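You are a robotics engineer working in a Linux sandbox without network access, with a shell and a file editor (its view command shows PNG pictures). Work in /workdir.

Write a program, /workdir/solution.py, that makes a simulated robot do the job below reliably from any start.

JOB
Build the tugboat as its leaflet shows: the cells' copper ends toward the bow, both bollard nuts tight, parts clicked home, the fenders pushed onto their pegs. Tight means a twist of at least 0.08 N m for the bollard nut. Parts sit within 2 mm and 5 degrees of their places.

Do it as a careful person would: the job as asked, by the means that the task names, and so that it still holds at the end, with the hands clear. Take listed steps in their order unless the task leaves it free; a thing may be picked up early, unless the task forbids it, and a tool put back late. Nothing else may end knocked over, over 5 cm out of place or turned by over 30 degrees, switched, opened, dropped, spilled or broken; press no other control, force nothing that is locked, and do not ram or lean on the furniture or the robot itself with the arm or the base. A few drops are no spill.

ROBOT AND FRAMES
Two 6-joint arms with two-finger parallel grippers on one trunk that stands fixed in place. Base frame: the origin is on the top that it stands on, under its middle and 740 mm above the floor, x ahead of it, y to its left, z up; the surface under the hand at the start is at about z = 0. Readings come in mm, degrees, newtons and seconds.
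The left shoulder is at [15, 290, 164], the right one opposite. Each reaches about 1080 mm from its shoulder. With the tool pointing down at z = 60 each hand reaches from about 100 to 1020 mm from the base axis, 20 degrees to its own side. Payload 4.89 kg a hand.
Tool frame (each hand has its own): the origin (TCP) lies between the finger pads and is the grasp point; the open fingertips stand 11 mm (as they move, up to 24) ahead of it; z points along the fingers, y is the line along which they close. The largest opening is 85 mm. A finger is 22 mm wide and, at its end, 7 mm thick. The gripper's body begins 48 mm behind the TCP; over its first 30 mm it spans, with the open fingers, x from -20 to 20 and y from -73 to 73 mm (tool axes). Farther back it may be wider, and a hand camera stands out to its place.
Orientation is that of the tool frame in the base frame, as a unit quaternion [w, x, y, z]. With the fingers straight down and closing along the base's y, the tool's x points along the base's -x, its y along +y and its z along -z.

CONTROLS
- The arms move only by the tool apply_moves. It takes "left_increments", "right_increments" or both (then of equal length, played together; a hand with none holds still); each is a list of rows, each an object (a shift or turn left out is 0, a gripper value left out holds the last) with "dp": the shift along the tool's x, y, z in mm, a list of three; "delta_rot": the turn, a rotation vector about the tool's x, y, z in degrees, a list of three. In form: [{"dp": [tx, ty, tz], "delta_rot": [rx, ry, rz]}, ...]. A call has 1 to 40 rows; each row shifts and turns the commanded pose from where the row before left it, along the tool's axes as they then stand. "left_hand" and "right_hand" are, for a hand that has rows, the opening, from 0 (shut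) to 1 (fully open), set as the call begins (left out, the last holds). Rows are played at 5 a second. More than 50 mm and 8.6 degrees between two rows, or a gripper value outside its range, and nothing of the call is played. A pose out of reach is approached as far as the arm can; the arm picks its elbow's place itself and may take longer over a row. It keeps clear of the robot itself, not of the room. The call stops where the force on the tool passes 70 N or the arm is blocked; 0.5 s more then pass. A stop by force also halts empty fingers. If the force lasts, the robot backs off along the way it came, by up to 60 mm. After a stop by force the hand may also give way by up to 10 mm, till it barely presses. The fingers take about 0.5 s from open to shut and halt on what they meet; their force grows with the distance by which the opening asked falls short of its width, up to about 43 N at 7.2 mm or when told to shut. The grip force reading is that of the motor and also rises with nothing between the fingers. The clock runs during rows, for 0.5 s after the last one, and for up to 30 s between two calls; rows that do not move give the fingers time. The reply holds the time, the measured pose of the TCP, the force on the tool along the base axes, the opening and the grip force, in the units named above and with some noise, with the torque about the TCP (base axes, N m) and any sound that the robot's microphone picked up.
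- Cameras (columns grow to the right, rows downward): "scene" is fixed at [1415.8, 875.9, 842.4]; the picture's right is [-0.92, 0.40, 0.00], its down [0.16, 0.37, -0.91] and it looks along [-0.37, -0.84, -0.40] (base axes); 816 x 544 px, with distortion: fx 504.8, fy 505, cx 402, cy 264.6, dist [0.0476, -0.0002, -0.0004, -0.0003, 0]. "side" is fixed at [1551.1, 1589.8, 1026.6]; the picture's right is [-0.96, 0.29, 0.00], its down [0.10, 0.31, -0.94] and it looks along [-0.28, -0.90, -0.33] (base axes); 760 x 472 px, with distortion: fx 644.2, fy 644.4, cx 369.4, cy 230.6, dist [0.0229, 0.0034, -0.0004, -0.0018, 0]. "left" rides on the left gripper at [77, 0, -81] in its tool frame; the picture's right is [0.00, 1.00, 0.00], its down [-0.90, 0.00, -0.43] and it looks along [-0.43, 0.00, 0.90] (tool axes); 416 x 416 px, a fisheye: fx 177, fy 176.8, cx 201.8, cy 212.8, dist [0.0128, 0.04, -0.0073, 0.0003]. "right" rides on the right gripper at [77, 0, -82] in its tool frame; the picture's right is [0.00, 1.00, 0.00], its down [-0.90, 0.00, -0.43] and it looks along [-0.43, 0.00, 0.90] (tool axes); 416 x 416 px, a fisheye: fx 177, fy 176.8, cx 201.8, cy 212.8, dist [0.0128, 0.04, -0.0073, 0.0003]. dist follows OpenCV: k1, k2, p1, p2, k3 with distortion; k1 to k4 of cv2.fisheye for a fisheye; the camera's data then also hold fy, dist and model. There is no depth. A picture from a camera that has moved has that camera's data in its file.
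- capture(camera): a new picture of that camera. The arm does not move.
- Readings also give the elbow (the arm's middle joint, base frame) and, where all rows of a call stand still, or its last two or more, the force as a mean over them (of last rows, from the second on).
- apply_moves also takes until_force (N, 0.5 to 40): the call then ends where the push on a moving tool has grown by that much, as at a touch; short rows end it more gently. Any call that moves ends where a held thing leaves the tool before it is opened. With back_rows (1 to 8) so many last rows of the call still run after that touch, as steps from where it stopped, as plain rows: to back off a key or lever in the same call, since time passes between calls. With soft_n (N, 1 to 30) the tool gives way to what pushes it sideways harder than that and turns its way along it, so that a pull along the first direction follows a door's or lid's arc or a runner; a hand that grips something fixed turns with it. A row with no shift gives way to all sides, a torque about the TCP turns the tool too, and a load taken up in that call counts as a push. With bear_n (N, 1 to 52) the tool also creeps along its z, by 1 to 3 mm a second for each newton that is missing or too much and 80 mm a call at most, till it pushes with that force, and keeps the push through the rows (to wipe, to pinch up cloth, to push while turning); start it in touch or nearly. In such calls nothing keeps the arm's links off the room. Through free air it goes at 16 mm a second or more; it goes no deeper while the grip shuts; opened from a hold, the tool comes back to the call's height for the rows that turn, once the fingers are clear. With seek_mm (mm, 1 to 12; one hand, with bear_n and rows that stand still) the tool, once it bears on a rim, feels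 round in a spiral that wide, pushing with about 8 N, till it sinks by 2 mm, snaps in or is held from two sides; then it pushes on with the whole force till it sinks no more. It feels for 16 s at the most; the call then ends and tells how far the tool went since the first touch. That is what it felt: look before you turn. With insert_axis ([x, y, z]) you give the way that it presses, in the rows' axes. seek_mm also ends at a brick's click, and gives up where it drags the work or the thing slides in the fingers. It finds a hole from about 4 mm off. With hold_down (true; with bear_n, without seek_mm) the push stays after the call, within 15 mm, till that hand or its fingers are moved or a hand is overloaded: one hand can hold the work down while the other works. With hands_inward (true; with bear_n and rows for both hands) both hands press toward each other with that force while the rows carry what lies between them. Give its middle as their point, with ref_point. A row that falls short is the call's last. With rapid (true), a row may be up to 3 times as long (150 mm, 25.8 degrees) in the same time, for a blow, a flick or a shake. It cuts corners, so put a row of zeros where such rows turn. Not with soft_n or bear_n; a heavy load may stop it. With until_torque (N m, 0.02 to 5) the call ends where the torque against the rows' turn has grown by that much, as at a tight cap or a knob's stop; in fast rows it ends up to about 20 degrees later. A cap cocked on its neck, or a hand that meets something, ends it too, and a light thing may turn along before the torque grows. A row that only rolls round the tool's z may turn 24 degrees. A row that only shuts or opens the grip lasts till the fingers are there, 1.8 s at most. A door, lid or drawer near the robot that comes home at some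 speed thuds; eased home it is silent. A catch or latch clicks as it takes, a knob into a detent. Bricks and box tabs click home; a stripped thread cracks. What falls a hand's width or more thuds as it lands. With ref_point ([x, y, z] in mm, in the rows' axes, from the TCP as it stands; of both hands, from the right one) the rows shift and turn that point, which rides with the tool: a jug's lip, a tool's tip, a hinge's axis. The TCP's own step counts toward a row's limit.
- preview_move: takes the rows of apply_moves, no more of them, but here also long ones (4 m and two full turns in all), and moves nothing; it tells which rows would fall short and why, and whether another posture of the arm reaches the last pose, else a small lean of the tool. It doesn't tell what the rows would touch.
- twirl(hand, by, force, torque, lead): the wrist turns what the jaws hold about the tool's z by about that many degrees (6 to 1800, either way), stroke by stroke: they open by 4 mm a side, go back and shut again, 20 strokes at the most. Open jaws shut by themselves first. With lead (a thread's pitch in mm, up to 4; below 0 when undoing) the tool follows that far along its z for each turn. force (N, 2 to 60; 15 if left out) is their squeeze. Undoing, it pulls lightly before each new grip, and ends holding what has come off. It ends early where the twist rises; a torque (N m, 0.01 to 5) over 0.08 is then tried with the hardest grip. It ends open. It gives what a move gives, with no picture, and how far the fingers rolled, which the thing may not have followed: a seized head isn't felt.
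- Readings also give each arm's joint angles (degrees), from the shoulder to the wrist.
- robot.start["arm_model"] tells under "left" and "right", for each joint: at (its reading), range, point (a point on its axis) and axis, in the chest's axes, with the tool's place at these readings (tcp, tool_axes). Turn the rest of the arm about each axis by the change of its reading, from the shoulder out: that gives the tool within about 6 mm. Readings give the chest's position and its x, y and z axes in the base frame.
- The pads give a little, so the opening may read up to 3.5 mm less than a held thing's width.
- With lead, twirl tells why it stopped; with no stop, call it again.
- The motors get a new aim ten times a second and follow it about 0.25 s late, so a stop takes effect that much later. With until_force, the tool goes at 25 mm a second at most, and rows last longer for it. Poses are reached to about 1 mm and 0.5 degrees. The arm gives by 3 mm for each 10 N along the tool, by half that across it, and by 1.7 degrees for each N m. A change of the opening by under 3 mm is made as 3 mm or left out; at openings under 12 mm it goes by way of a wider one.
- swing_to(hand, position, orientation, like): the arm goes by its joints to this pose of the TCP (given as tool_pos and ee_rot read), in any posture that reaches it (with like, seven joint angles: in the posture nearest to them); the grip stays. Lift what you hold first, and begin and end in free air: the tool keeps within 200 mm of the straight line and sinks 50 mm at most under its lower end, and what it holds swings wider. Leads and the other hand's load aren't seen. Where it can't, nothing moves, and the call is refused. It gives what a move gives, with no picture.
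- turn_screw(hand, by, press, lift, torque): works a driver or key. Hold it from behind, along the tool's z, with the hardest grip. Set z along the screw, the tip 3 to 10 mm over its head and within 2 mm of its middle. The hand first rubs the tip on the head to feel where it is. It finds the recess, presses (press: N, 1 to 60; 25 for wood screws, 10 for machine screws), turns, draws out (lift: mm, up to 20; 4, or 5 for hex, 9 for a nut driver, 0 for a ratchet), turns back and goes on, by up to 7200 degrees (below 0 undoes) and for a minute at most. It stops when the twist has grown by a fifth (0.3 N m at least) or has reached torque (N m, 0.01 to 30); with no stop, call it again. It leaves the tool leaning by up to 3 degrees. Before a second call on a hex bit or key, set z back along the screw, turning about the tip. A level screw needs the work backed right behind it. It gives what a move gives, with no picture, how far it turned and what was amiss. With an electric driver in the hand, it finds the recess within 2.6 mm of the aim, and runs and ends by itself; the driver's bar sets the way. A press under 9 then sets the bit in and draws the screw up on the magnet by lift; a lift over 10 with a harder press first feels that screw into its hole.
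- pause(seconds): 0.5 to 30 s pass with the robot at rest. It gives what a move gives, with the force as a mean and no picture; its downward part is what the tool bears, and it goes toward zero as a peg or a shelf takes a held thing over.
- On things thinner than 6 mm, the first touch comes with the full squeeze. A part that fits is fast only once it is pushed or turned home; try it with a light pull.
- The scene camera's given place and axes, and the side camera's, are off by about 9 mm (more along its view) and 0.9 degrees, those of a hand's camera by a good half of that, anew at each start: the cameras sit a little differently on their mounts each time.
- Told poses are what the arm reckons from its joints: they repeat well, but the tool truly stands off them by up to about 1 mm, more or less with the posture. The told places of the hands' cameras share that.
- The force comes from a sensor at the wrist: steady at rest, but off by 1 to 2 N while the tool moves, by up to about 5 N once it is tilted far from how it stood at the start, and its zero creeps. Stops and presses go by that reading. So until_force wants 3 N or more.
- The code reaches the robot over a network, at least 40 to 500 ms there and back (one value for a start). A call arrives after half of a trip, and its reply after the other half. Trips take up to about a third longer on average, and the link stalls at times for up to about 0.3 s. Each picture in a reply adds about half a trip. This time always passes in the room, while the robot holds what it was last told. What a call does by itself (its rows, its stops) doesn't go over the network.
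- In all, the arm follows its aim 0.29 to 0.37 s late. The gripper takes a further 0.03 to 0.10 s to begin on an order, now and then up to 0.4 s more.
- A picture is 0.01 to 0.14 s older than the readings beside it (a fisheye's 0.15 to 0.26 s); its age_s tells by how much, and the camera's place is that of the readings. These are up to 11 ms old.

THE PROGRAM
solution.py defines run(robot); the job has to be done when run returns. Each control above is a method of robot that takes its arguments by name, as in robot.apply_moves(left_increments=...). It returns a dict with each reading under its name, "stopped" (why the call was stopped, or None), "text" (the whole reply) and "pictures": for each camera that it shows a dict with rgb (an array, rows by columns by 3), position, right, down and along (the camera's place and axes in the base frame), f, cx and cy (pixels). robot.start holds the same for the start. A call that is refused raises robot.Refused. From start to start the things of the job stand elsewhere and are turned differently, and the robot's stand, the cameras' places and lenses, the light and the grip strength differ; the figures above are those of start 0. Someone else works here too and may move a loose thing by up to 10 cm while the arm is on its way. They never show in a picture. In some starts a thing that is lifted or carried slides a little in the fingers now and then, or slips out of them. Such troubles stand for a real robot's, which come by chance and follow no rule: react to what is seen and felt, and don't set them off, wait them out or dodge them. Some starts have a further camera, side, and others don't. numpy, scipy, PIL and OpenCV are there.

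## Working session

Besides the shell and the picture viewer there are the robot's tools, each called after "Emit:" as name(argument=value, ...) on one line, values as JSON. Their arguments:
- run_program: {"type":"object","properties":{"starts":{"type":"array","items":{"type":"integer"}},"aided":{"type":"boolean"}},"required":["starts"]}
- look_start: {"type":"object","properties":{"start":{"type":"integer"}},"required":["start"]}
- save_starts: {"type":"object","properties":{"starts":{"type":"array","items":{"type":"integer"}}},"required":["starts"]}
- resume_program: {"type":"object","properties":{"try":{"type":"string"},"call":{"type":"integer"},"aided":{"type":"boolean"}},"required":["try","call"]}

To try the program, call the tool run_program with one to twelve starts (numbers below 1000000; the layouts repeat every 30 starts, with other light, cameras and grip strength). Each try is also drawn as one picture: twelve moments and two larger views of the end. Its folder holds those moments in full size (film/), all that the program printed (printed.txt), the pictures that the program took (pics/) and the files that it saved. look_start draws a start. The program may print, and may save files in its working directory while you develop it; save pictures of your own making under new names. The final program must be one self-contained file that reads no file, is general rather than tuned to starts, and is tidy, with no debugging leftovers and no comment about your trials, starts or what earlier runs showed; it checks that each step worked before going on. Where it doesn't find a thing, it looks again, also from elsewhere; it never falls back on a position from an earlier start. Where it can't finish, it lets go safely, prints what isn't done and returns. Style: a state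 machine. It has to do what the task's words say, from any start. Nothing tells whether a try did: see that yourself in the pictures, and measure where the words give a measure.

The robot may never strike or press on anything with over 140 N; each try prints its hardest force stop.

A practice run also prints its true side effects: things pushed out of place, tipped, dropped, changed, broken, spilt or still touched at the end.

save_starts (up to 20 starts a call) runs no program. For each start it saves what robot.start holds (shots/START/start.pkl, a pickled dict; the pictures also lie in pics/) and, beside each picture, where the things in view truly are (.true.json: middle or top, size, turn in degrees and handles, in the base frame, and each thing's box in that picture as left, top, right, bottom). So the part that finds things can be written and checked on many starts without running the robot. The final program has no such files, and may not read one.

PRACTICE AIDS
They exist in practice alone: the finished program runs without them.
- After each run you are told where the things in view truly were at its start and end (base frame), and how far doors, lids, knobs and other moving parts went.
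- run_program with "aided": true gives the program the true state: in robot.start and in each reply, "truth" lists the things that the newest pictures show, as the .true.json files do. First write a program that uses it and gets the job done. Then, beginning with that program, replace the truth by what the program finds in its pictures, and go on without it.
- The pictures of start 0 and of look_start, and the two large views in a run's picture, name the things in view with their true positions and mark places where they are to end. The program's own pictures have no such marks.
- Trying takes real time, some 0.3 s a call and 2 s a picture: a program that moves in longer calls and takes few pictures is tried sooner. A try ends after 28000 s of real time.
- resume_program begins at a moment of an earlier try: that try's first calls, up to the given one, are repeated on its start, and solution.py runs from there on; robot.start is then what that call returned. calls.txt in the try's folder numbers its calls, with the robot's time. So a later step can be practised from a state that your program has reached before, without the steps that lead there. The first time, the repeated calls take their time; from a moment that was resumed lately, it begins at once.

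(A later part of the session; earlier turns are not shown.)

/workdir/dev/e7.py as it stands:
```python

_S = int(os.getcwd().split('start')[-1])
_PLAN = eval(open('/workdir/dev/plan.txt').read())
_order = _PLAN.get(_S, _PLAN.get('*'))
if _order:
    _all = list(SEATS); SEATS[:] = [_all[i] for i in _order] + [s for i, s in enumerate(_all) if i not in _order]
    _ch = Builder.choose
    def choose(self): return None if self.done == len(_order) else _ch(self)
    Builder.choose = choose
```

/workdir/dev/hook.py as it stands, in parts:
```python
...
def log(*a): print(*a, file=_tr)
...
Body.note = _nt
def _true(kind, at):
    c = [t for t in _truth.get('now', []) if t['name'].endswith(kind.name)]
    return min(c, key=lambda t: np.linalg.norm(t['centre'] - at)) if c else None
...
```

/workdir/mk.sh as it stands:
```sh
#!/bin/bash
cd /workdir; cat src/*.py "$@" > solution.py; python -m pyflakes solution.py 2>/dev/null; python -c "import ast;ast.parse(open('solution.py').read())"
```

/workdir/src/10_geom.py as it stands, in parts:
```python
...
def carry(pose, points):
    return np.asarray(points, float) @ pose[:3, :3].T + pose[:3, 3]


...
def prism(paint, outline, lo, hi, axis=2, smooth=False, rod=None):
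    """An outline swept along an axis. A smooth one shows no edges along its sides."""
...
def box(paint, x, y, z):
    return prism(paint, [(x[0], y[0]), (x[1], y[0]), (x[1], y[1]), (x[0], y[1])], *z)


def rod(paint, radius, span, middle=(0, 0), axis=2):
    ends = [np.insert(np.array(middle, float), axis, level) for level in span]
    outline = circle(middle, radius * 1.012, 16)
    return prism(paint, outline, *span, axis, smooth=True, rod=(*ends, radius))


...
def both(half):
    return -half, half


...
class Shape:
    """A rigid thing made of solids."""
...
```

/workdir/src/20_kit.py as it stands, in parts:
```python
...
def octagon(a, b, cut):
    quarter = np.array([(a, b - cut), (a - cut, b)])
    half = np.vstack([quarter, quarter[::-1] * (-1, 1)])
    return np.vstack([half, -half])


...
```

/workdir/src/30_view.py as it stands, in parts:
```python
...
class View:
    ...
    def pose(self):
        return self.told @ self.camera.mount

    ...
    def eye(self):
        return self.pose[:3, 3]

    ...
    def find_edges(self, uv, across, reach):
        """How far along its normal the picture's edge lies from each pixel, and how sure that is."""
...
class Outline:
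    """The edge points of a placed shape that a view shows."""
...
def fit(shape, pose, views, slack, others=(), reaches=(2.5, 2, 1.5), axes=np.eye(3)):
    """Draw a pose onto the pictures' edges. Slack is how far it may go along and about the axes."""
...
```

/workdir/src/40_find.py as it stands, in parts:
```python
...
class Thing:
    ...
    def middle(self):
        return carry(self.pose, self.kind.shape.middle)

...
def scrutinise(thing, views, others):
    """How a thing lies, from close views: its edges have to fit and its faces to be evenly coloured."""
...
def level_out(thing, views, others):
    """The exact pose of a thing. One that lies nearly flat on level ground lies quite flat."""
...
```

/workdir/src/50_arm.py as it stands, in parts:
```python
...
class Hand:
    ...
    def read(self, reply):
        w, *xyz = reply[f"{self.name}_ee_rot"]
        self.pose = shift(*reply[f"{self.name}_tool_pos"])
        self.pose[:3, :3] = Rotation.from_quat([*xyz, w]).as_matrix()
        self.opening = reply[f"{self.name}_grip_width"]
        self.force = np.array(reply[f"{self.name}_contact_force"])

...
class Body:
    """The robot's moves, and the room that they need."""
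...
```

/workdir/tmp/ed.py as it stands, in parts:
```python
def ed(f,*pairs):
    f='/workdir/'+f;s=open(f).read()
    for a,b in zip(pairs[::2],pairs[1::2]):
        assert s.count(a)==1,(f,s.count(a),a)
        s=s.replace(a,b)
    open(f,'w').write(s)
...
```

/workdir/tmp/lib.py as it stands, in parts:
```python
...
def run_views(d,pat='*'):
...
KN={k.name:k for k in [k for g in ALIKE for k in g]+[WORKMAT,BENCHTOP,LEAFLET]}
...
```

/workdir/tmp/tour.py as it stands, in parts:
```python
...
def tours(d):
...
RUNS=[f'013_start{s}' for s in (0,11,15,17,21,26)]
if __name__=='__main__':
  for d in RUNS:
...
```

```bash
cd /workdir && cat src/40_find.py; cat tmp/lib.py tmp/show.py
```

```text
# ---------------------------------------------------------------------------------------------
# Finding things
# ---------------------------------------------------------------------------------------------

GRID = 3.0
SURE = 0.3


@dataclass(eq=False)
class Thing:
    kind: Kind
    pose: np.ndarray

    @property
    def placed(self):
        return self.kind.shape, self.pose

    @property
    def middle(self):
        return carry(self.pose, self.kind.shape.middle)

    def overlaps(self, other):
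        return any(a.kind.shape.distance(carry(inverse(a.pose), b.middle[None]))[0] < 2
                   for a, b in ((self, other), (other, self)))


def ground(points, others):
    """The level and the paint of whatever is uppermost at each point's place on the bench."""
    eye = np.append(points[:, :2].mean(0), 2e4)
    rays = unit(points * (1, 1, 0) - eye)
    depths, paints = sight(eye, rays, others)
    return np.maximum(eye[2] + depths * rays[:, 2], 0), paints


def mismatch(kind, a, b):
    """The angle between two poses of a part, leaving out the turns that don't change it."""
    twins = [a] + [a @ twin for twin in kind.twins]
    if kind.round:
        return min(angle(twin[:3, 2], b[:3, 2]) for twin in twins)
    return min(np.linalg.norm(spin(inverse(twin) @ b)) for twin in twins)


def guises(kind, pose):
    """All the poses that are the same to a part. Those of a round one begin with its y level."""
    twins = [pose] + [pose @ twin for twin in kind.twins]
    if not kind.round:
        return twins
    return [twin @ turn(EZ, heading(-twin[2, :2]) + roll) for twin in twins for roll in range(0, 360, 15)]


def resting(kind, down, yaw):
    """The pose of a part that lies on a level surface with its middle over the origin."""
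    axis = np.cross(down, -EZ)
    tip = turn(unit(axis) if axis.any() else EX, angle(np.array(down, float), -EZ))
    pose = turn(EZ, yaw) @ tip @ shift(*-kind.shape.middle)
    return shift(z=-carry(pose, kind.shape.corners)[:, 2].min()) @ pose


@functools.lru_cache(maxsize=None)
def restings(kind):
    poses = []
    for down, yaw in itertools.product(kind.downs, range(0, 360, 30)):
        pose = resting(kind, down, yaw)
        if all(mismatch(kind, pose, other) > 12 for other in poses):
            poses.append(pose)
    return poses


def unrest(kind, others):
    """A cost for steps from a pose that leave a part afloat, sunk in or leaning for no reason."""
    def cost(pose, steps):
        points = carry(pose, kind.shape.cloud[::1 + len(kind.shape.cloud) // 250])
        levels, _ = ground(points, others)
        turns = np.radians(steps[:, 3:])
        rise = steps[:, 2:3] + turns @ np.cross(points - carry(pose, kind.shape.middle), EZ).T
        gap = (points[:, 2] - levels + rise).min(1) / 3
        downs = unit(np.cross(turns, EZ) - EZ) @ pose[:3, :3]
        if kind.round:
            downs = np.column_stack([np.hypot(downs[:, 0], downs[:, 1]), 0 * gap, downs[:, 2]])
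        known = unit(np.array(kind.downs, float))
        known = np.vstack([known, *(carry(twin, known) for twin in kind.twins)])
        lean = np.linalg.norm(downs[:, None] - known, axis=2).min(1) / (0.6 if np.ptp(levels) > 3 else 0.12)
        return 0.15 * gap ** 2 / (1 + gap ** 2) + 0.12 * lean ** 2 / (1 + lean ** 2)
    return cost


def nearest(views, point, count):
    """The views that show a point, the closest first."""
    showing = [view for view in views if view.shows(point[None])[0]]
    return sorted(showing, key=lambda view: np.linalg.norm(view.eye - point))[:count]


class Patch:
    """A stretch of the bench, and the pixels at which some views show it."""

    def __init__(self, views, middle, half, others, ceiling=22.0):
        ticks = [np.arange(m - h, m + h + 1, GRID) for m, h in zip(middle, half)]
        self.size = tuple(map(len, ticks))
        self.points = np.array(list(itertools.product(*ticks, [0.0])))
        self.points[:, 2], paints = ground(self.points, others)
        self.open = (self.points[:, 2] < ceiling) & (paints != WOOD)
        self.views, self.samples = views, []
        over = self.points + 9 * EZ
        for view in views:
            seen = np.flatnonzero(view.sees(over, others) & self.open)
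            weight = (200 / np.linalg.norm(over[seen] - view.eye, axis=1)) ** 4
            self.samples.append((seen, weight, view.cells(view.pixels(over[seen]))))

    def spots(self, kind, count, others):
        """The likeliest places for a kind of part."""
        areas = np.bincount(kind.shape.skin[:, 7].astype(int), kind.shape.skin[:, 6])[:ANY]
        paints = np.flatnonzero(areas > 0.1 * areas.sum())[:, None]
        total, weights = np.full(len(self.points), -0.05), np.full(len(self.points), 0.05)
        for view, (seen, weight, cells) in zip(self.views, self.samples):
            total[seen] += weight * np.maximum(view.odds(paints, cells, others).max(0), -1)
            weights[seen] += weight
        merit = (total / weights).reshape(self.size)
        merit = cv2.GaussianBlur(merit, (0, 0), 0.33 * kind.shape.radius / GRID).ravel()
        spots = []
        while len(spots) < count and merit.max() > -0.8:
            spots.append(self.points[merit.argmax()])
            merit[np.linalg.norm((self.points - spots[-1])[:, :2], axis=1) < max(kind.shape.radius, 18)] = -9
        return spots


def rate(kind, pose, views, others):
    """What the pictures say for a part that lies so, and that as a share of the most they could."""
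    total, most = scores(kind.shape, pose, views, others=others)
    total = total[0] - most * unrest(kind, others)(pose, np.zeros((1, 6)))[0]
    return total, total / (most + 20)


def polish(kind, pose, views, others, rough=1.0):
    spread = rough * np.array([2.5, 2.5, 2.5, 8, 8, 8]) * np.repeat([1, min(1, 25 / kind.shape.radius)], 3)
    return climb(kind.shape, pose, views, spread, others, cost=unrest(kind, others))


def guesses(kind, spot, views, others, kept):
    """Unlike poses in which a part may lie at a spot, each drawn onto the pictures."""
    reach = 6 + 0.3 * min(kind.shape.radius, 50)
    ticks = np.linspace(-reach, reach, 9)
    steps = np.array(list(itertools.product(ticks, ticks, (0,), (0,), (0,), (-10, 0, 10))))
    around = spot + np.insert(circle((0, 0), 0.6 * kind.shape.radius, 8), 2, 0, axis=1)
    levels = np.unique(np.round(np.quantile(ground(around, others)[0], (0.15, 0.85)) / 4.5) * 4.5)
    trials = []
    for rest, level in itertools.product(restings(kind), levels):
        pose = shift(*spot[:2], level) @ rest
        total, _ = scores(kind.shape, pose, views[:3], steps, others)
        trials.append((total.max(), nudge(pose, steps[total.argmax()], carry(pose, kind.shape.middle))))
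    picked = []
    for _, pose in sorted(trials, key=lambda trial: -trial[0]):
        if len(picked) < kept and all(mismatch(kind, pose, other) > 25 for other in picked):
            picked.append(pose)
    return [polish(kind, pose, views, others) for pose in picked]


def identify(kind, spot, views, others):
    """The pose in which a part best explains the pictures of a spot, with its rating."""
    pose = max(guesses(kind, spot, views, others, 4), key=lambda pose: rate(kind, pose, views, others)[0])
    pose = polish(kind, pose, views, others, 0.6)
    return *rate(kind, pose, views, others), pose


def recognise(kinds, spot, views, others):
    """Which of some kinds best explains the pictures of a spot: its share, and the thing."""
    finds = [(identify(kind, spot, views, others), kind) for kind in kinds]
    (_, share, pose), kind = max(finds, key=lambda find: find[0][0])
    return share, Thing(kind, pose)


def scrutinise(thing, views, others):
    """How a thing lies, from close views: its edges have to fit and its faces to be evenly coloured."""
    kind = thing.kind
    poses = [polish(kind, pose, views, others, 0.6) for pose in guesses(kind, thing.middle * (1, 1, 0), views, others, 14)]
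    poses.append(thing.pose)
    totals = np.array([rate(kind, pose, views, others)[0] for pose in poses])
    blotches = np.array([blotchiness(kind.shape, pose, views, thing.middle, 1.4 * kind.shape.radius, others)
                         for pose in poses])
    return poses[np.argmax(totals / totals.max() - 5 * blotches / len(views))]


def search(wanted, patch, others):
    """The likeliest things on a patch, up to the wanted number of each kind."""
    finds, tried = [], []

    def best(least):
        things = []
        for share, thing in sorted(finds, key=lambda find: -find[0]):
            room = sum(other.kind is thing.kind for other in things) < wanted[thing.kind]
            if share > least and room and not any(thing.overlaps(other) for other in things):
                things.append(thing)
        return things

    total = sum(wanted.values())
    ranked = itertools.zip_longest(*(patch.spots(kind, total + 4, others) for kind in wanted))
    for spot in (spot for rank in ranked for spot in rank if spot is not None):
        views = nearest(patch.views, spot, 4)
        if len(best(1.8 * SURE)) < total and len(views) > 1 and all(np.linalg.norm(spot - s) > 12 for s in tried):
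            tried.append(spot)
            finds.append(recognise(wanted, spot, views, others))
    return best(0.6 * SURE)


def take_stock(wanted, patch, mat, others):
    """Search the rack, then group by group, so that each find explains its part of the pictures."""
    racked = []
    for slot in RACK:
        views = nearest(patch.views, (mat @ slot)[:3, 3], 4)
        pose = climb(FENDER.shape, mat @ slot, views, (1, 1, 1, 3, 3, 3), others)
        racked.append((rate(FENDER, pose, views, others)[1], pose))
    racked = sorted(racked, key=lambda find: -find[0])[:wanted[FENDER]]
    things = [Thing(FENDER, pose) for share, pose in racked if share > SURE]
    wanted = wanted - Counter({FENDER: len(things)})
    for group in ALIKE:
        known = others + [thing.placed for thing in things]
        things += search({kind: wanted[kind] for kind in group if wanted[kind]}, patch, known)
    return things


def level_out(thing, views, others):
    """The exact pose of a thing. One that lies nearly flat on level ground lies quite flat."""
    kind, pose = thing.kind, fit(thing.kind.shape, thing.pose, views, (1, 1, 1, 3, 3, 3), others)
    points = carry(pose, kind.shape.corners)
    levels, _ = ground(points, others)
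    for guise, down in itertools.product(guises(kind, pose), unit(np.array(kind.downs, float))):
        below = guise[:3, :3] @ down
        if angle(below, -EZ) < 4.5 and np.ptp(levels) < 1 and abs(points[:, 2].min() - levels[0]) < 2.5:
            pose = nudge(guise, np.r_[0, 0, 0, np.degrees(np.cross(below, -EZ))], thing.middle)
            pose = raised(pose, levels[0] - carry(pose, kind.shape.corners)[:, 2].min())
            return fit(kind.shape, pose, views, (1, 1, 0.1, 0.1, 0.1, 3), others)
    return pose


def balance(views, mat):
    """Learn a camera's colour cast from the green of the mat."""
    points = carry(mat, [(x, y, 0) for x in range(-140, 141, 10) for y in range(-300, 301, 10)])
    colours = np.concatenate([sample(view.smooth, view.pixels(points[view.shows(points)])) for view in views])
    tints = colours / (colours.mean(1, keepdims=True) + 1)
    tint = np.median(tints, axis=0)
    tint = np.median(tints[np.linalg.norm(tints - tint, axis=1) < 0.1], axis=0)
    views[0].camera.cast = tint / tint.mean() / MAT_TINT
    for view in views:
        vars(view).pop("colours", None)


def find_boat(shape, patch, others):
    """The pose of the boat, which stands level on the mat somewhere on a patch, or None."""
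    steps = np.array(list(itertools.product(range(-40, 41, 10), range(-40, 41, 10), (0,), (0,), (0,), (-10, 0, 10))))
    trials, views = [], patch.views
    for spot, yaw in itertools.product(patch.spots(HULL, 3, others), range(0, 360, 30)):
        pose = shift(*spot[:2], MAT_TOP) @ turn(EZ, yaw)
        total, _ = scores(shape, pose, views, steps, others)
        trials.append((total.max(), nudge(pose, steps[total.argmax()], carry(pose, shape.middle))))
    finds = []
    for _, pose in sorted(trials, key=lambda trial: -trial[0])[:4]:
        for reach in (15, 6):
            pose = climb(shape, pose, views, reach * np.array([1, 1, 0, 0, 0, 0.4]), others)
        total, most = scores(shape, pose, views, others=others)
        finds.append((total[0], total[0] > 0.42 * most, pose))
    _, sure, pose = max(finds, key=lambda find: find[0], default=(0, False, None))
    return pose if sure else None


def find_fixtures(hull, views):
    """The poses of the bench's front edge, the mat and the leaflet, sought round the hull."""
    others = [(HULL.shape, hull)]
    x, y = hull[:2, 3]
    for kind, pose, spread in ((WORKMAT, shift(x + 62, y, MAT_TOP), (20, 20, 0, 0, 0, 2)),
                               (BENCHTOP, shift(x + 260, y), (40, 0, 0, 0, 0, 2)),
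                               (LEAFLET, shift(x - 135, y / 2), (20, 50, 0, 0, 0, 4))):
        for rough in (1, 1, 0.4):
            pose = climb(kind.shape, pose, views, rough * np.array(spread), others)
        others.append((kind.shape, pose))
    return others
import sys,pickle,glob,os,time
SRC=sorted(glob.glob('/workdir/src/*.py'))
exec(compile(''.join(open(f).read() for f in SRC),'solution','exec'))
from PIL import Image
np.set_printoptions(suppress=True,precision=2,linewidth=160)
def sheet(ims,cols,path):
    ims=list(ims)
    while len(ims)%cols: ims.append(np.zeros_like(ims[0]))
    Image.fromarray(np.vstack([np.hstack(ims[i:i+cols]) for i in range(0,len(ims),cols)])).save(path)
def load(pat,cam):
    V=[]
    for f in sorted(glob.glob(pat)):
        p=pickle.load(open(f,'rb'));T=shift(*p['tool'][0]);T[:3,:3]=p['tool'][1]
        v=View(p,cam,T,p['width']);v.name=f;v.truth=p.get('truth');V.append(v)
    return V
def crop(v,Tg,span,n,items=(),g=1.0,text=None):
    Tg=np.array(Tg,float);a=unit(Tg-v.eye);r=v.pose[:3,0]-a*(a@v.pose[:3,0])
    r=unit(r);d=np.cross(a,r);s=span/n
    jj,ii=np.meshgrid(np.arange(n)-n/2,np.arange(n)-n/2)
    uv=v.pixels(Tg+jj[...,None]*r*s+ii[...,None]*d*s).astype(np.float32)
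    im=cv2.remap(v.rgb,uv,None,cv2.INTER_CUBIC);im=(255*(im/255)**g).astype(np.uint8).copy()
    for sh,T in items:
        o=Outline(sh,T,v);W=o.points-v.eye
        W=W*((np.linalg.norm(Tg-v.eye))/(W@a))[:,None]+v.eye-Tg
        for (x,y),c in zip(np.column_stack([W@r,W@d])/s+n/2,o.contrast):
            if abs(x)<3000 and abs(y)<3000: cv2.circle(im,(int(x*8),int(y*8)),7,(255,0,255) if c else (0,255,255),-1,cv2.LINE_AA,3)
    if text: cv2.putText(im,text,(2,12),0,0.42,(255,255,0),1,cv2.LINE_AA)
    return im
def overlay(v,items,k=2):
    im=cv2.resize(v.rgb,None,fx=k,fy=k,interpolation=cv2.INTER_CUBIC)
    for sh,T in items:
        o=Outline(sh,T,v)
        for (x,y),c in zip((o.uv+.5)*k-.5,o.contrast): cv2.circle(im,(int(x*8),int(y*8)),5,(255,0,255) if c else (0,255,255),-1,cv2.LINE_AA,3)
    return im
def named(truth,n): return [t for t in truth if n in t['name']]
def run_views(d,pat='*'):
    fs=sorted(glob.glob(f'runs/{d}/v*.pkl'));cam={}
    for h in 'lr':
        g=[f for f in fs if os.path.basename(f)[5]==h]
        st=pickle.load(open(g[-1],'rb'))['state'];cam[h]=Camera(st['mount'],st['cast'])
    V=[]
    for f in sorted(glob.glob(f'runs/{d}/v{pat}.pkl')):
        v=load(f,cam[os.path.basename(f)[5]])[0];v.state=pickle.load(open(f,'rb'))['state'];v.name=os.path.basename(f)[:-4];V.append(v)
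    return V
KN={k.name:k for k in [k for g in ALIKE for k in g]+[WORKMAT,BENCHTOP,LEAFLET]}
class R: start=pickle.load(open('/workdir/shots/0/start.pkl','rb'))
def reorder(st):
    if 'order' in st: SEATS.sort(key=lambda s:st['order'].index(s.name))
def builder(st):
    if isinstance(st,str): st=pickle.load(open(st,'rb'))
    reorder(st);p=Builder(R);p.done=st['done'];p.boat=Thing(boat_with(SEATS[:st['done']]),st['boat']);p.fixtures={KN[k]:Thing(KN[k],x) for k,x in st['fix'].items()};p.loose=[Thing(KN[k],x) for k,x in st['loose']];p.fitted=st.get('fitted');return p
def which(p,h,T):
    po=h.posture(T)
    if po is None: return 'no posture'
    b=po[1];g=from_board(carry(inverse(p.fixtures[LEAFLET].pose),b[:,:3]))-b[:,3];k=g.argmin()
    return f'roll {po[0]:.0f} gap {g[k]:.0f} ball {k} {b[k].round()} armgap {p.arm_gap(h,T,0.1):.0f}'
# usage: show.py run span kindname idx...   crops about the nearest truth of that kind (or the believed part), with and without overlay
exec(open('tmp/lib.py').read())
KN={k.name:k for k in [k for g in ALIKE for k in g]+[WORKMAT,BENCHTOP,LEAFLET]}
d,span,kn=sys.argv[1],float(sys.argv[2]),sys.argv[3];ims=[]
for i in sys.argv[4:]:
    v=run_views(d,f'{int(i):03d}*')[0];st=v.state;items=[];reorder(st)
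    aim=carry(v.tool,(20,0,50))
    c=[Thing(KN[k],p) for k,p in st['loose'] if kn in k]
    if st['load']: c=[Thing(KN[st['load'][0]],v.tool@st['load'][1])]
    if 'check' in v.name: s=SEATS[st['done']];c=[Thing(s.kind,st['boat']@s.pose)]
    t=min(c,key=lambda t:np.linalg.norm(t.middle-aim))
    tr=[x for x in v.truth or [] if kn in x['name']]
    x=min(tr,key=lambda x:np.linalg.norm(x['centre']-t.middle)) if tr else {}
    print(v.name,{k:x[k] for k in x if k in('centre','yaw','tilt','size')})
    n=int(os.environ.get('N',170));g=float(os.environ.get('G',0.7))
    ims.append(np.vstack([crop(v,t.middle,span,n,[t.placed] if j else [],g,text=None if j else v.name) for j in range(int(os.environ.get('R',1)))]))
sheet(ims,min(len(ims),int(os.environ.get('C',8))),'tmp/a.png')
```

```bash
cd /workdir && grep -v "^    " runs/015_start13/trace.txt | head -30; ls runs/015_start13; tail -5 runs/015_start13/calls.txt; ls runs/015_start13/pics | head; grep -n "" runs/015_start5/calls.txt | sed -n 195,210p | cut -c1-400
```

```text
  wake>find_hull v0 cpu0 
  find_hull>calibrate v0 cpu10 
  calibrate>survey v4 cpu12 leaflet [318.6 -94.9] -3.3
  survey>choose v18 cpu61 
== 0 deck call 79 t121
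  examine>pick v36 cpu4 deck [610.7 -11.9  25.9] up [-0.0, 0.01, 1.0] dtrue [-0.7  1.9  0.1] tilt 0
  pick>route v39 cpu1 l tilt 0 yaw -90 load [ 0.9  0.  19.9] ry [180.   0.   0.]
  align>insert v41 cpu1 l tilt 0 yaw -90 load [ 0.9 -0.  19.9] slip 0.01/0.98 [-0.3  0.  -0.2] [-0.  -0.2 -0. ] boat [458.7 -10.5] 90.1 dtrue [1.7 0.3 0.4]
  insert>check v43 cpu0 
  check>press v43 cpu1 off [ 0.1 -0.1 -0.5] ang 0.1 share 0.96 true [ 2.6  0.2 -0.4]
  press>check v45 cpu0 
  check>tick_off v45 cpu1 off [ 0.2 -0.  -0.7] ang 0.3 share 0.95 true [ 2.   0.2 -0.4]
== 1 forward starboard fender call 125 t235
  examine>pick v47 cpu4 fender [ 411.6 -266.5   27.8] up [-1.0, 0.0, 0.02] dtrue [-0.6  0.5 -0.8] tilt 90
  pick TROUBLE Trouble('the fingers did not close well on the fender') t282 v50
  recover>choose v51 cpu0 
== 1 forward starboard fender call 144 t284
  examine>pick v51 cpu3 fender [ 459.6 -266.4   27.8] up [-0.99, 0.15, -0.02] dtrue [-0.6  0.4 -0.8] tilt 90
  pick TROUBLE Trouble('the fingers did not close well on the fender') t320 v54
  recover>choose v55 cpu0 
== 1 forward starboard fender call 159 t322
  examine>pick v55 cpu4 fender [ 411.7 -206.2   28.1] up [-1.0, -0.0, 0.02] dtrue [-0.7  0.2 -1.1] tilt 90
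  pick TROUBLE Trouble('the fingers did not close well on the fender') t363 v58
  recover>choose v59 cpu0 
== 1 forward starboard fender call 174 t365
  examine>pick v59 cpu3 fender [ 459.6 -206.3   27.7] up [-1.0, -0.04, 0.03] dtrue [-0.6  0.3 -0.7] tilt 90
  pick TROUBLE Trouble('the fingers did not close well on the fender') t403 v62
  recover>choose v63 cpu0 
== 1 forward starboard fender call 188 t405
  examine>pick v63 cpu3 fender [ 411.7 -266.8   27.5] up [-1.0, -0.07, -0.01] dtrue [-0.7 -0.2 -0.5] tilt 90
c0079_0.st
c0125_1.st
c0144_1.st
c0159_1.st
c0174_1.st
c0188_1.st
c0208_1.st
c0228_1.st
c0253_1.st
c0271_1.st
c0288_1.st
c0306_1.st
c0328_1.st
c0345_1.st
c0364_1.st
c0383_1.st
c0399_1.st
c0416_1.st
calls.txt
film
film.png
pics
printed.txt
solution.py
trace.txt
v000_l_find_hull.pkl
v001_l_find_hull.pkl
v002_r_find_hull.pkl
v003_r_find_hull.pkl
v004_l_calibrate.pkl
v005_l_calibrate.pkl
v006_l_calibrate.pkl
v007_l_calibrate.pkl
v008_l_calibrate.pkl
v009_l_calibrate.pkl
v010_l_calibrate.pkl
v011_r_calibrate.pkl
v012_r_calibrate.pkl
v013_r_calibrate.pkl
v014_r_calibrate.pkl
v015_r_calibrate.pkl
v016_r_calibrate.pkl
v017_r_calibrate.pkl
v018_r_survey.pkl
v019_r_survey.pkl
v020_r_survey.pkl
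v021_r_survey.pkl
v022_r_survey.pkl
v023_r_survey.pkl
v024_r_survey.pkl
v025_r_survey.pkl
v026_r_survey.pkl
v027_l_survey.pkl
v028_l_survey.pkl
v029_l_survey.pkl
v030_l_survey.pkl
v031_l_survey.pkl
v032_l_survey.pkl
v033_l_survey.pkl
v034_l_survey.pkl
v035_l_survey.pkl
v036_r_examine.pkl
v037_r_examine.pkl
v038_r_examine.pkl
v039_l_pick.pkl
v040_l_pick.pkl
v041_l_align.pkl
v042_l_align.pkl
v043_l_check.pkl
v044_l_check.pkl
v045_l_check.pkl
v046_l_check.pkl
v047_r_examine.pkl
v048_r_examine.pkl
v049_r_examine.pkl
v050_r_pick.pkl
v051_r_examine.pkl
v052_r_examine.pkl
v053_r_examine.pkl
v054_r_pick.pkl
v055_r_examine.pkl
v056_r_examine.pkl
v057_r_examine.pkl
v058_r_pick.pkl
v059_r_examine.pkl
v060_r_examine.pkl
v061_r_examine.pkl
v062_r_pick.pkl
v063_r_examine.pkl
v064_r_examine.pkl
v065_r_examine.pkl
v066_l_pick.pkl
v067_r_examine.pkl
v068_r_examine.pkl
v069_r_examine.pkl
v070_l_pick.pkl
v071_r_examine.pkl
v072_r_examine.pkl
v073_r_examine.pkl
v074_l_pick.pkl
v075_r_examine.pkl
v076_r_examine.pkl
v077_r_examine.pkl
v078_l_pick.pkl
v079_r_examine.pkl
v080_r_examine.pkl
v081_r_examine.pkl
v082_l_pick.pkl
v083_r_examine.pkl
v084_r_examine.pkl
v085_r_examine.pkl
v086_l_pick.pkl
v087_r_examine.pkl
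v088_r_examine.pkl
v089_r_examine.pkl
v090_l_pick.pkl
v091_r_examine.pkl
v092_r_examine.pkl
v093_r_examine.pkl
v094_l_pick.pkl
v095_r_examine.pkl
v096_r_examine.pkl
v097_r_examine.pkl
v098_r_pick.pkl
v099_r_examine.pkl
v100_r_examine.pkl
v101_r_examine.pkl
v102_r_pick.pkl
v103_r_examine.pkl
v104_r_examine.pkl
v105_r_examine.pkl
v106_r_pick.pkl
v107_r_examine.pkl
v108_r_examine.pkl
v109_r_examine.pkl
v110_r_pick.pkl
v111_r_examine.pkl
v112_r_examine.pkl
v113_r_examine.pkl
v114_l_pick.pkl
429 1181.3 s apply_moves
430 1182.8 s apply_moves
431 1184.2 s apply_moves
432 1185.6 s apply_moves
433 1191.2 s apply_moves
000_left.json
000_left.png
000_right.json
000_right.png
000_scene.json
000_scene.png
000_side.json
000_side.png
007_left.json
007_left.png
195:195 340.1 s capture
196:196 341.4 s apply_moves
197:197 342.5 s apply_moves
198:198 343.5 s apply_moves
199:199 344.6 s apply_moves
200:200 346.3 s apply_moves
201:201 347.4 s apply_moves
202:202 348.5 s apply_moves
203:203 349.5 s apply_moves
204:204 350.6 s apply_moves
205:205 352.5 s apply_moves
206:206 353.8 s apply_moves
207:207 355.9 s apply_moves
208:208 359.0 s apply_moves
209:209 359.0 s capture
210:210 362.2 s apply_moves
```

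```bash
cd /workdir && export OMP_NUM_THREADS=1 OPENBLAS_NUM_THREADS=1 && R=2 N=240 python3 tmp/show.py 015_start5 90 roof 65 66 67 68 && cp tmp/a.png tmp/b.png && R=2 N=240 python3 tmp/show.py 015_start13 60 fender 47 48 49 50 && python3 -c "
from PIL import Image;import numpy as np
Image.fromarray(np.vstack([np.array(Image.open('tmp/b.png')),np.array(Image.open('tmp/a.png'))])).save('tmp/a.png')"
```

```text
v065_l_examine {}
v066_l_examine {}
v067_l_examine {}
v068_l_pick {}
v047_r_examine {'centre': [411.0, -266.0, 27.0], 'size': [28.0, 28.0, 11.0], 'yaw': 90.0, 'tilt': 90}
v048_r_examine {'centre': [411.0, -266.0, 27.0], 'size': [28.0, 28.0, 11.0], 'yaw': 90.0, 'tilt': 90}
v049_r_examine {'centre': [411.0, -266.0, 27.0], 'size': [28.0, 28.0, 11.0], 'yaw': 90.0, 'tilt': 90}
v050_r_pick {'centre': [411.0, -266.0, 27.0], 'size': [28.0, 28.0, 11.0], 'yaw': 90.0, 'tilt': 90}
```

View /workdir/tmp/a.png

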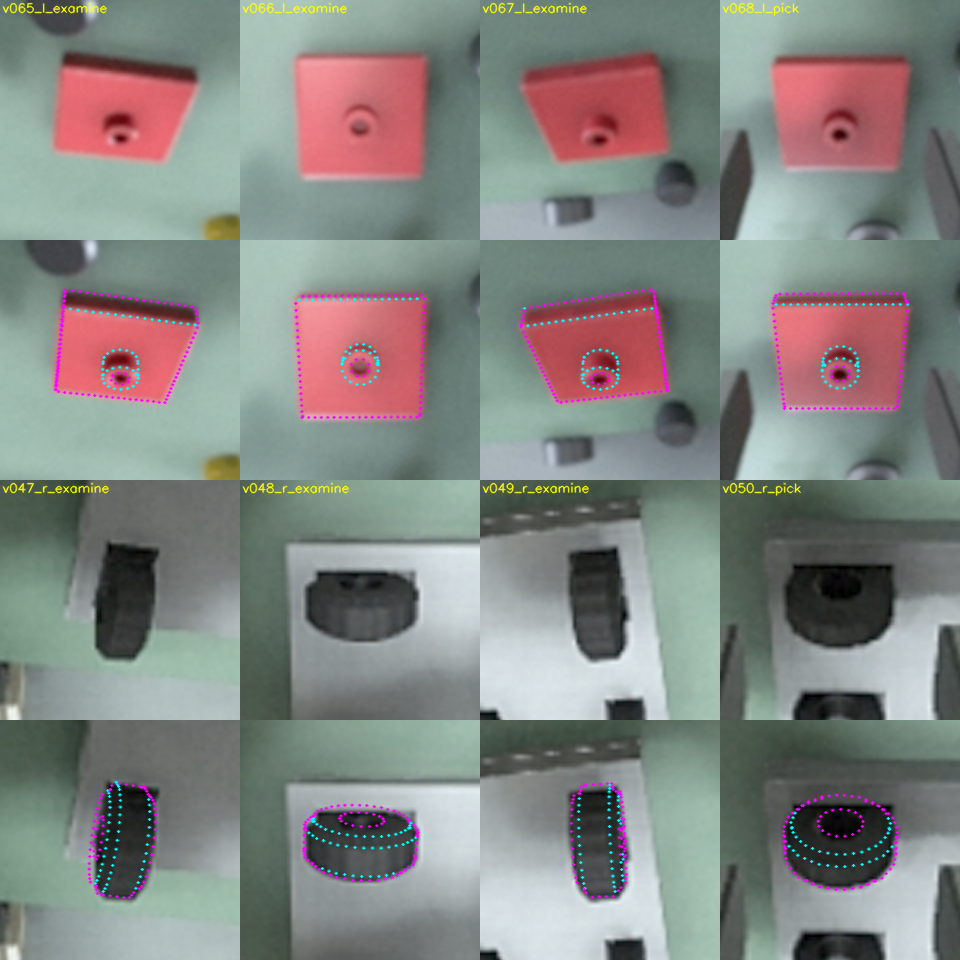

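```bash
cd /workdir && cat tmp/ed.py && python3 - <<'E'
exec(open('tmp/ed.py').read())
ed('dev/hook.py',"def _true(kind, at):","""_still = Body.still
def _st(self, hand, rows=1, opening=None, **o):
    try: return _still(self, hand, rows, opening, **o)
    finally:
        if opening is not None and _state[0] == 'pick': log(f'    grip {opening} -> w{hand.opening} at {hand.pose[:3, 3]} F{hand.force}')
Body.still = _st
def _true(kind, at):""")
E
cat >> dev/e7.py <<'E'
MOST_SETBACKS = _PLAN.get('most', MOST_SETBACKS)
E
python3 - <<'E'
p=eval(open('/workdir/dev/plan.txt').read());p['most']=1;open('/workdir/dev/plan.txt','w').write(repr(p))
E
./mk.sh dev/hook.py dev/e7.py; echo /workdir/runs/015_start5/c0187_3.st > dev/resume.txt; ls runs/015_start5/*.st | head -5
```

```text
def ed(f,*pairs):
    f='/workdir/'+f;s=open(f).read()
    for a,b in zip(pairs[::2],pairs[1::2]):
        assert s.count(a)==1,(f,s.count(a),a)
        s=s.replace(a,b)
    open(f,'w').write(s)
def between(f,a,b,new):
    f='/workdir/'+f;s=open(f).read();assert s.count(a)==1,(a,s.count(a));i=s.index(a);j=s.index(b,i+1) if b else len(s)
    open(f,'w').write(s[:i]+new+s[j:])
runs/015_start5/c0079_0.st
runs/015_start5/c0119_1.st
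runs/015_start5/c0153_2.st
runs/015_start5/c0187_3.st
runs/015_start5/c0207_3.st
```

Emit:
resume_program(try="015_start5", call=187, aided=true)

```text
start 5: the program ran to its end; ended at 379 s after 34 calls; force stops 0; side effects: none; picture: runs/016_start5/film.png
truly, at the start (base frame, mm): ballast slug middle [657.0, -156.0, 20.0], turned 77.0 degrees; ballast slug middle [622.0, -322.0, 20.0], turned 171.0 degrees; tugboat deck middle [610.0, -10.0, 26.0], turned 90.0 degrees; tire fender middle [459.0, -266.0, 27.0], turned 90.0 degrees; tire fender middle [459.0, -206.0, 27.0], turned 90.0 degrees; tire fender middle [411.0, -266.0, 27.0], turned 90.0 degrees; tire fender middle [411.0, -206.0, 27.0], turned 90.0 degrees; boat motor middle [509.0, -176.0, 17.0], turned 96.0 degrees; green cell middle [681.0, -340.0, 7.0], turned 51.0 degrees; green cell middle [465.0, -328.0, 16.0], turned -164.0 degrees; bollard nut middle [483.0, 291.0, 18.0], turned 92.0 degrees; bollard nut middle [665.0, 238.0, 18.0], turned 24.0 degrees; tugboat cabin middle [420.0, 205.0, 29.0], turned 90.0 degrees; tow winch middle [693.0, 147.0, 10.0], turned 23.0 degrees; wheelhouse middle [493.0, 160.0, 26.0], turned -45.0 degrees; smokestack middle [585.0, 153.0, 31.0], turned 90.0 degrees
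truly, at the end (base frame, mm): ballast slug middle [657.0, -156.0, 20.0], turned 77.0 degrees; ballast slug middle [622.0, -322.0, 20.0], turned 171.0 degrees; tugboat deck middle [461.0, -11.0, 58.0], turned 90.0 degrees; tire fender middle [459.0, -266.0, 27.0], turned 90.0 degrees; tire fender middle [459.0, -206.0, 27.0], turned 90.0 degrees; tire fender middle [411.0, -266.0, 27.0], turned 90.0 degrees; tire fender middle [411.0, -206.0, 27.0], turned 90.0 degrees; boat motor middle [509.0, -176.0, 17.0], turned 96.0 degrees; green cell middle [681.0, -340.0, 7.0], turned 51.0 degrees; green cell middle [465.0, -328.0, 16.0], turned -164.0 degrees; bollard nut middle [483.0, 291.0, 18.0], turned 92.0 degrees; bollard nut middle [665.0, 238.0, 18.0], turned 24.0 degrees; tugboat cabin middle [461.0, 1.0, 75.0], turned 90.0 degrees; tow winch middle [693.0, 147.0, 10.0], turned 23.0 degrees; wheelhouse middle [461.0, 20.0, 102.0], turned 90.0 degrees; smokestack middle [585.0, 153.0, 31.0], turned 90.0 degrees
Not fitted: roof, mast, smokestack, stack ring, forward starboard fender, aft starboard fender, forward slug, aft slug, port cell, starboard cell, motor, bow nut, stern nut, winch, forward port fender, aft port fender
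troubles {'3pick': 2} MB 157
```

```bash
cd /workdir && cat runs/016_start5/trace.txt; echo /workdir/runs/015_start13/c0125_1.st > dev/resume.txt
```

```text
== 3 roof call 187 t0
  examine>pick v0 cpu2 roof [507.6 240.9  17.8] up [0.0, 0.0, 1.0]
    feel6 l at [507.3 241.3  33.4] F[ 0.4 -0.1  0.5] w58.4  
    grip 0 -> w48.0 at [507.3 241.3  33.8] F[ 0.4 -0.5  0.3]
    grip 58 -> w58.9 at [507.3 241.3  33.8] F[ 0.5 -0.5 -0.1]
  pick TROUBLE Trouble('the fingers did not close well on the roof') t348 v3
  recover>choose v4 cpu0 
== 3 roof call 200 t350
  examine>pick v4 cpu2 roof [506.5 241.2  17.8] up [-0.0, 0.0, 1.0]
    feel6 l at [506.7 242.   33.8] F[ 0.  -0.4  0. ] w58.4  
    grip 0 -> w48.0 at [506.4 241.8  34. ] F[ 1.  -0.4  2.6]
    grip 58 -> w58.9 at [506.1 242.   32.6] F[ 0.3 -0.4  0.1]
  pick TROUBLE Trouble('the fingers did not close well on the roof') t374 v7
  set_down>None v8 cpu0 
  put_leaflet_back>None v8 cpu0 leaflet [320.3 -50.4] -0.3
  withdraw>None v8 cpu0 
```

Emit:
resume_program(try="015_start13", call=125, aided=true)

```text
start 13: the program ran to its end; ended at 320 s after 34 calls; force stops 0; side effects: none; picture: runs/017_start13/film.png
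truly, at the start (base frame, mm): ballast slug middle [584.0, -176.0, 20.0], turned 88.0 degrees; ballast slug middle [508.0, -353.0, 10.0], turned 172.0 degrees; tugboat deck middle [610.0, -10.0, 26.0], turned 90.0 degrees; tire fender middle [459.0, -266.0, 27.0], turned 90.0 degrees; tire fender middle [459.0, -206.0, 27.0], turned 90.0 degrees; tire fender middle [411.0, -266.0, 27.0], turned 90.0 degrees; tire fender middle [411.0, -206.0, 27.0], turned 90.0 degrees; boat motor middle [371.0, -351.0, 10.0], turned 8.0 degrees; green cell middle [632.0, -250.0, 16.0], turned 179.0 degrees; green cell middle [642.0, -311.0, 16.0], turned 73.0 degrees; bollard nut middle [593.0, 301.0, 18.0], turned 81.0 degrees; bollard nut middle [437.0, 309.0, 18.0], turned -18.0 degrees; tugboat cabin middle [426.0, 245.0, 29.0], turned 2.0 degrees; tow winch middle [633.0, 262.0, 19.0], turned -76.0 degrees; wheelhouse middle [508.0, 162.0, 26.0], turned 90.0 degrees; smokestack middle [650.0, 345.0, 13.0], turned 95.0 degrees
truly, at the end (base frame, mm): ballast slug middle [584.0, -176.0, 20.0], turned 88.0 degrees; ballast slug middle [508.0, -353.0, 10.0], turned 172.0 degrees; tugboat deck middle [459.0, -11.0, 58.0], turned 90.0 degrees; tire fender middle [459.0, -267.0, 27.0], turned 90.0 degrees; tire fender middle [459.0, -207.0, 27.0], turned 90.0 degrees; tire fender middle [411.0, -267.0, 27.0], turned 90.0 degrees; tire fender middle [411.0, -206.0, 27.0], turned 90.0 degrees; boat motor middle [371.0, -351.0, 10.0], turned 8.0 degrees; green cell middle [632.0, -250.0, 16.0], turned 179.0 degrees; green cell middle [642.0, -311.0, 16.0], turned 73.0 degrees; bollard nut middle [593.0, 301.0, 18.0], turned 81.0 degrees; bollard nut middle [437.0, 309.0, 18.0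], turned -18.0 degrees; tugboat cabin middle [426.0, 245.0, 29.0], turned 2.0 degrees; tow winch middle [633.0, 262.0, 19.0], turned -76.0 degrees; wheelhouse middle [508.0, 162.0, 26.0], turned 90.0 degrees; smokestack middle [650.0, 345.0, 13.0], turned 95.0 degrees
Not fitted: forward starboard fender, aft starboard fender, forward port fender, aft port fender, winch, forward slug, aft slug, port cell, starboard cell, motor, bow nut, stern nut, cabin, smokestack, wheelhouse, stack ring, roof, mast
troubles {'1pick': 2} MB 167
```

```bash
cd /workdir && cat runs/017_start13/trace.txt
```

```text
== 1 forward starboard fender call 125 t0
  examine>pick v0 cpu4 fender [ 411.7 -266.4   27.5] up [-0.99, -0.16, -0.01] dtrue [-0.7  0.4 -0.5] tilt 90
    feel6 r at [ 402. -266.   47.] F[-0.3  0.4  0.9] w40.0  
    grip 0 -> w24.0 at [ 401.9 -266.    47.1] F[-0.4  0.3  1.4]
    grip 40 -> w40.8 at [ 401.9 -266.    47. ] F[-0.4  0.5  0.8]
  pick TROUBLE Trouble('the fingers did not close well on the fender') t278 v3
  recover>choose v4 cpu0 
== 1 forward starboard fender call 141 t280
  examine>pick v4 cpu3 fender [ 459.4 -266.5   28.2] up [-1.0, 0.01, 0.02] dtrue [-0.4  0.5 -1.2] tilt 90
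    feel6 r at [ 468.8 -265.9   47.4] F[0.4 0.4 0.6] w40.0  
    grip 0 -> w24.0 at [ 468.4 -266.7   47.2] F[0.6 1.7 1.4]
    grip 40 -> w39.6 at [ 468.3 -266.8   46.9] F[0.  1.1 0.1]
  pick TROUBLE Trouble('the fingers did not close well on the fender') t315 v7
  set_down>None v8 cpu0 
  put_leaflet_back>None v8 cpu0 leaflet [318.6 -94.9] -3.3
  withdraw>None v8 cpu0 
```

```bash
cd /workdir && export OMP_NUM_THREADS=1 OPENBLAS_NUM_THREADS=1 && cat > tmp/dim.py <<'E'
exec(open('tmp/lib.py').read())
import re
from scipy.optimize import minimize
def groups(run,name,n=3):
    out=[]
    for l in open(f'runs/{run}/trace.txt'):
        m=re.match(rf'  examine>pick v(\d+) cpu\d+ {name} ',l)
        if m and len(out)<n:
            i=int(m[1]);V=[run_views(run,f'{k:03d}*')[0] for k in range(i,i+4)]
            st=V[-1].state;th=[Thing(KN[k],p) for k,p in st['loose'] if k==name]
            t=min(th,key=lambda t:np.linalg.norm(t.middle-carry(V[-1].tool,(0,0,40))))
            out.append((V,t.pose))
    return out
def edge_cost(shape,pose,V,slack):
    pose=fit(shape,pose,V,slack)
    tot=0;n=0
    for v in V:
        o=Outline(shape,pose,v);e,s=v.find_edges(o.uv,o.across,2.5)
        tot+=(s*np.exp(-0.5*(e/0.6)**2)).sum();n+=len(e)
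    return tot/n,pose
if __name__=='__main__':
  for run in ('015_start5','015_start26','015_start17','015_start21','015_start15'):
    G=groups(run,'roof',2)
    def mk(p): a,b,h,r,H=p;return Shape([box(RED,both(a),both(b),(0,h)),rod(RED,r,(h,H)),rod(ANY,3.3,(h,H+.1))],1.5)
    def f(p):
        sh=mk(p);return -sum(edge_cost(sh,T,V,(1,1,.01,.01,.01,2))[0] for V,T in G[:1])
    r=minimize(f,[23,23,9,6.5,17.5],method='Nelder-Mead',options=dict(maxfev=120,initial_simplex=np.vstack([np.zeros(5),np.eye(5)*[1,1,-2,.5,-2]])+[23,23,9,6.5,17.5]))
    print(run,r.x,r.fun,f([23,23,9.3,6.5,17.5]),flush=True)
E
time python3 tmp/dim.py
```

```text
015_start5 [23.74 23.67  8.84  6.09 16.96] -0.5437442672804732 -0.45650556610079096
015_start26 [23.48 23.86  8.72  6.05 16.84] -0.5830432700007655 -0.504839023920453
015_start17 [23.6  23.8   8.87  6.21 17.08] -0.5482327672484718 -0.46921039661085184
015_start21 [23.43 23.69  8.9   6.17 17.12] -0.6248335845161236 -0.5097203072422717
015_start15 [23.53 23.69  8.63  6.16 17.24] -0.5882568412170339 -0.4789816776872344
real	0m13.639s
user	0m13.460s
sys	0m0.120s
```

```bash
cd /workdir && cat tmp/tour.py tmp/t3.py; ls tmp pics | head -120
```

```text
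exec(open('tmp/lib.py').read())
KN={k.name:k for k in [k for g in ALIKE for k in g]+[WORKMAT,BENCHTOP,LEAFLET]}
def tours(d):
    V={int(v.name[1:4]):v for v in run_views(d,'*tour')};out=[]
    for l in open(f'runs/{d}/trace.txt'):
        if l.startswith('TOUR'):
            a,b=l[5:].split('[');a=a.split();v0,v1=int(a[-2]),int(a[-1]);kn=' '.join(a[:-2]);m=np.array(b.strip(' ]\n').split(),float)
            g=[V[i] for i in range(v0,v1)]
            if len(g)<2: continue
            st=g[0].state;tr=[t for t in g[0].truth or [] if np.linalg.norm(t['centre']-m)<20]
            oth=[(boat_with([]).shape if 0 else HULL.shape,st['boat'])]+[(KN[k].shape,x) for k,x in st['fix'].items()]
            me=None
            for k,x in st['loose']:
                if np.linalg.norm(carry(x,KN[k].shape.middle)-m)<0.3: me=Thing(KN[k],x)
                else: oth.append((KN[k].shape,x))
            out.append((d,g,me,tr[0] if tr else None,oth))
    return out
RUNS=[f'013_start{s}' for s in (0,11,15,17,21,26)]
if __name__=='__main__':
  for d in RUNS:
    for d,g,me,t,oth in tours(d):
        print(d[9:],g[0].name[:4],me.kind.name,me.pose[2,:3].round(2),heading(me.pose[:2,0]).__round__(),heading(me.pose[:2,2]).__round__(), t and (t['name'],t['yaw'],t['tilt'],(t['centre']-me.middle).round(1)))
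exec(open('tmp/tour.py').read().split("if __name__")[0])
kn,span=sys.argv[1],float(sys.argv[2]);ims=[];ims2=[]
for d in sys.argv[3:]:
    for d,g,me,t,oth in tours('013_start'+d):
        if me.kind.name==kn:
            me.pose=scrutinise(me,g,oth);me.pose=level_out(me,g,oth);print(d,rate(me.kind,me.pose,g,oth))
            for v in g: ims.append(np.vstack([crop(v,me.middle,span,200,[me.placed] if j else [],0.8) for j in range(2)]))
            break
sheet(ims,6,'tmp/a.png')
pics:

tmp:
a.png
a.py
b.png
c.png
c7.py
cal.py
cal13.py
camlib.py
col1.py
col2.py
col3.py
colours.pkl
d1.py
d13.py
d2.py
d3.py
d4.py
d5.py
d6.py
d7.py
d8.py
det.py
dim.py
ed.py
fh.py
fithull.py
fitparts.py
fix.pkl
lf.py
lf2.py
lib.py
m13.npy
mounts.pkl
mounts2.pkl
nut2.py
nut3.py
nut4.py
nut5.py
nut6.py
nut6a.pkl
nut6b.pkl
nut7.py
nutc.pkl
nuts.py
ov.py
ov0.png
ov10.png
ov2.py
ov20.png
plan.py
ps.log
refit.py
riv.py
s0_left.png
s0_right.png
s0_scene.png
scene_010_start15.pkl
scene_010_start6.pkl
show.py
t0.py
t1.py
t2.py
t3.py
t4.py
t5.py
t6.py
ta.txt
tb.txt
tour.py
tour2.py
tour_a.pkl
tour_b.pkl
```

```bash
cd /workdir && export OMP_NUM_THREADS=1 OPENBLAS_NUM_THREADS=1 && cat > tmp/dim2.py <<'E'
exec(open('tmp/tour.py').read().split("if __name__")[0])
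from scipy.optimize import minimize
def edge_cost(shape,pose,V,slack,oth):
    pose=fit(shape,pose,V,slack,oth)
    tot=0;n=0
    for v in V:
        o=Outline(shape,pose,v,oth);e,s=v.find_edges(o.uv,o.across,2.5);w=np.where(o.contrast,1,.5)
        tot+=(w*s*np.exp(-0.5*(e/0.6)**2)).sum();n+=w.sum()
    return tot/n,pose
M={'stack ring':(lambda p:Shape([rod(BLACK,p[0],both(p[1])),rod(ANY,p[2],both(p[1]+.1))],1.2),[13,5.7,8.1]),
 'mast':(lambda p:Shape([rod(WHITE,p[0],(-p[1],-p[2])),rod(YELLOW,p[3],both(p[2])),rod(WHITE,p[4],(p[2],p[5]))],1.2),[3,33,7,7,2,22]),
 'motor':(lambda p:Shape([rod(RED,p[0],(-18,p[1]),axis=0),rod(ANY,1,(p[1],p[2]),axis=0),prism(STEEL,octagon(p[3],p[4],p[5]),p[2],p[6],axis=0),prism(CREAM,octagon(p[3]-.5,p[4]-.5,p[5]*.5),p[6],p[7],axis=0)],1.2),[3.1,-10,-6,10,8,2,13.6,18])}
for d in RUNS:
    for d,g,me,t,oth in tours(d):
        if me.kind.name in M:
            me.pose=scrutinise(me,g,oth);me.pose=level_out(me,g,oth);mk,p0=M[me.kind.name]
            f=lambda p:-edge_cost(mk(p),me.pose,g,(1,1,1,2,2,2),oth)[0]+0.001*np.sum((p-np.array(p0))**2)
            r=minimize(f,p0,method='Nelder-Mead',options=dict(maxfev=25*len(p0),initial_simplex=np.vstack([np.zeros(len(p0)),np.eye(len(p0))*.6])+p0))
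            print(d,me.kind.name,r.x,round(r.fun,2),round(f(np.array(p0)),2),'up',me.pose[2,:3],'z',me.middle[2].round(1),flush=True)
E
time python3 tmp/dim2.py 2>&1 | sort -k2,2 -s
```

```text
013_start0 mast [ 2.72 32.98  6.64  6.33  1.58 23.01] -0.6 -0.5 up [-1. -0.  0.] z 7.1
013_start11 mast [ 3.02 32.57  7.17  6.83  2.02 22.58] -0.6 -0.59 up [-1. -0.  0.] z 16.1
013_start15 mast [ 3.06 32.91  6.36  7.02  2.13 22.64] -0.64 -0.61 up [-1. -0. -0.] z 16.1
013_start17 mast [ 2.7  33.29  6.45  6.54  1.83 23.  ] -0.55 -0.47 up [-1.    0.07 -0.01] z 15.6
013_start21 mast [ 3.17 32.27  6.91  6.94  2.05 22.7 ] -0.71 -0.67 up [-1. -0. -0.] z 16.1
013_start26 mast [ 2.93 32.85  6.89  6.84  1.86 22.61] -0.61 -0.59 up [-0.99  0.15  0.  ] z 16.3
013_start0 motor [ 3.5  -9.89 -5.5  10.11  7.05  2.73 13.43 17.61] -0.52 -0.44 up [ 0.01 -0.04  1.  ] z 16.9
013_start11 motor [  2.8  -10.43  -4.76   9.04   7.59   2.53  13.68  17.86] -0.52 -0.41 up [0.32 0.23 0.92] z 12.6
013_start17 motor [ 3.01 -9.71 -5.33 10.58  6.66  2.47 13.1  18.15] -0.48 -0.4 up [ 0. -0.  1.] z 17.0
013_start21 motor [ 3.06 -9.75 -5.25 10.14  7.65  2.09 13.24 17.81] -0.46 -0.42 up [-0. -0.  1.] z 17.0
013_start26 motor [ 3.26 -9.49 -4.86  9.37  6.2   2.77 13.66 18.39] -0.45 -0.41 up [-0.2  -0.28  0.94] z 15.1
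013_start0 stack ring [13.31  5.51  8.01] -0.8 -0.75 up [-0.  0.  1.] z 14.8
013_start11 stack ring [13.27  5.43  7.71] -0.74 -0.69 up [0. 0. 1.] z 14.8
013_start15 stack ring [13.21  5.39  7.82] -0.72 -0.68 up [0. 0. 1.] z 14.8
013_start17 stack ring [13.27  5.48  7.86] -0.68 -0.65 up [-0.  0.  1.] z 14.8
013_start21 stack ring [13.25  5.52  8.08] -0.77 -0.73 up [-0. -0.  1.] z 14.9
013_start26 stack ring [13.3   5.41  7.9 ] -0.72 -0.68 up [-0. -0.  1.] z 14.8
real	1m9.720s
user	1m9.500s
sys	0m0.176s
```

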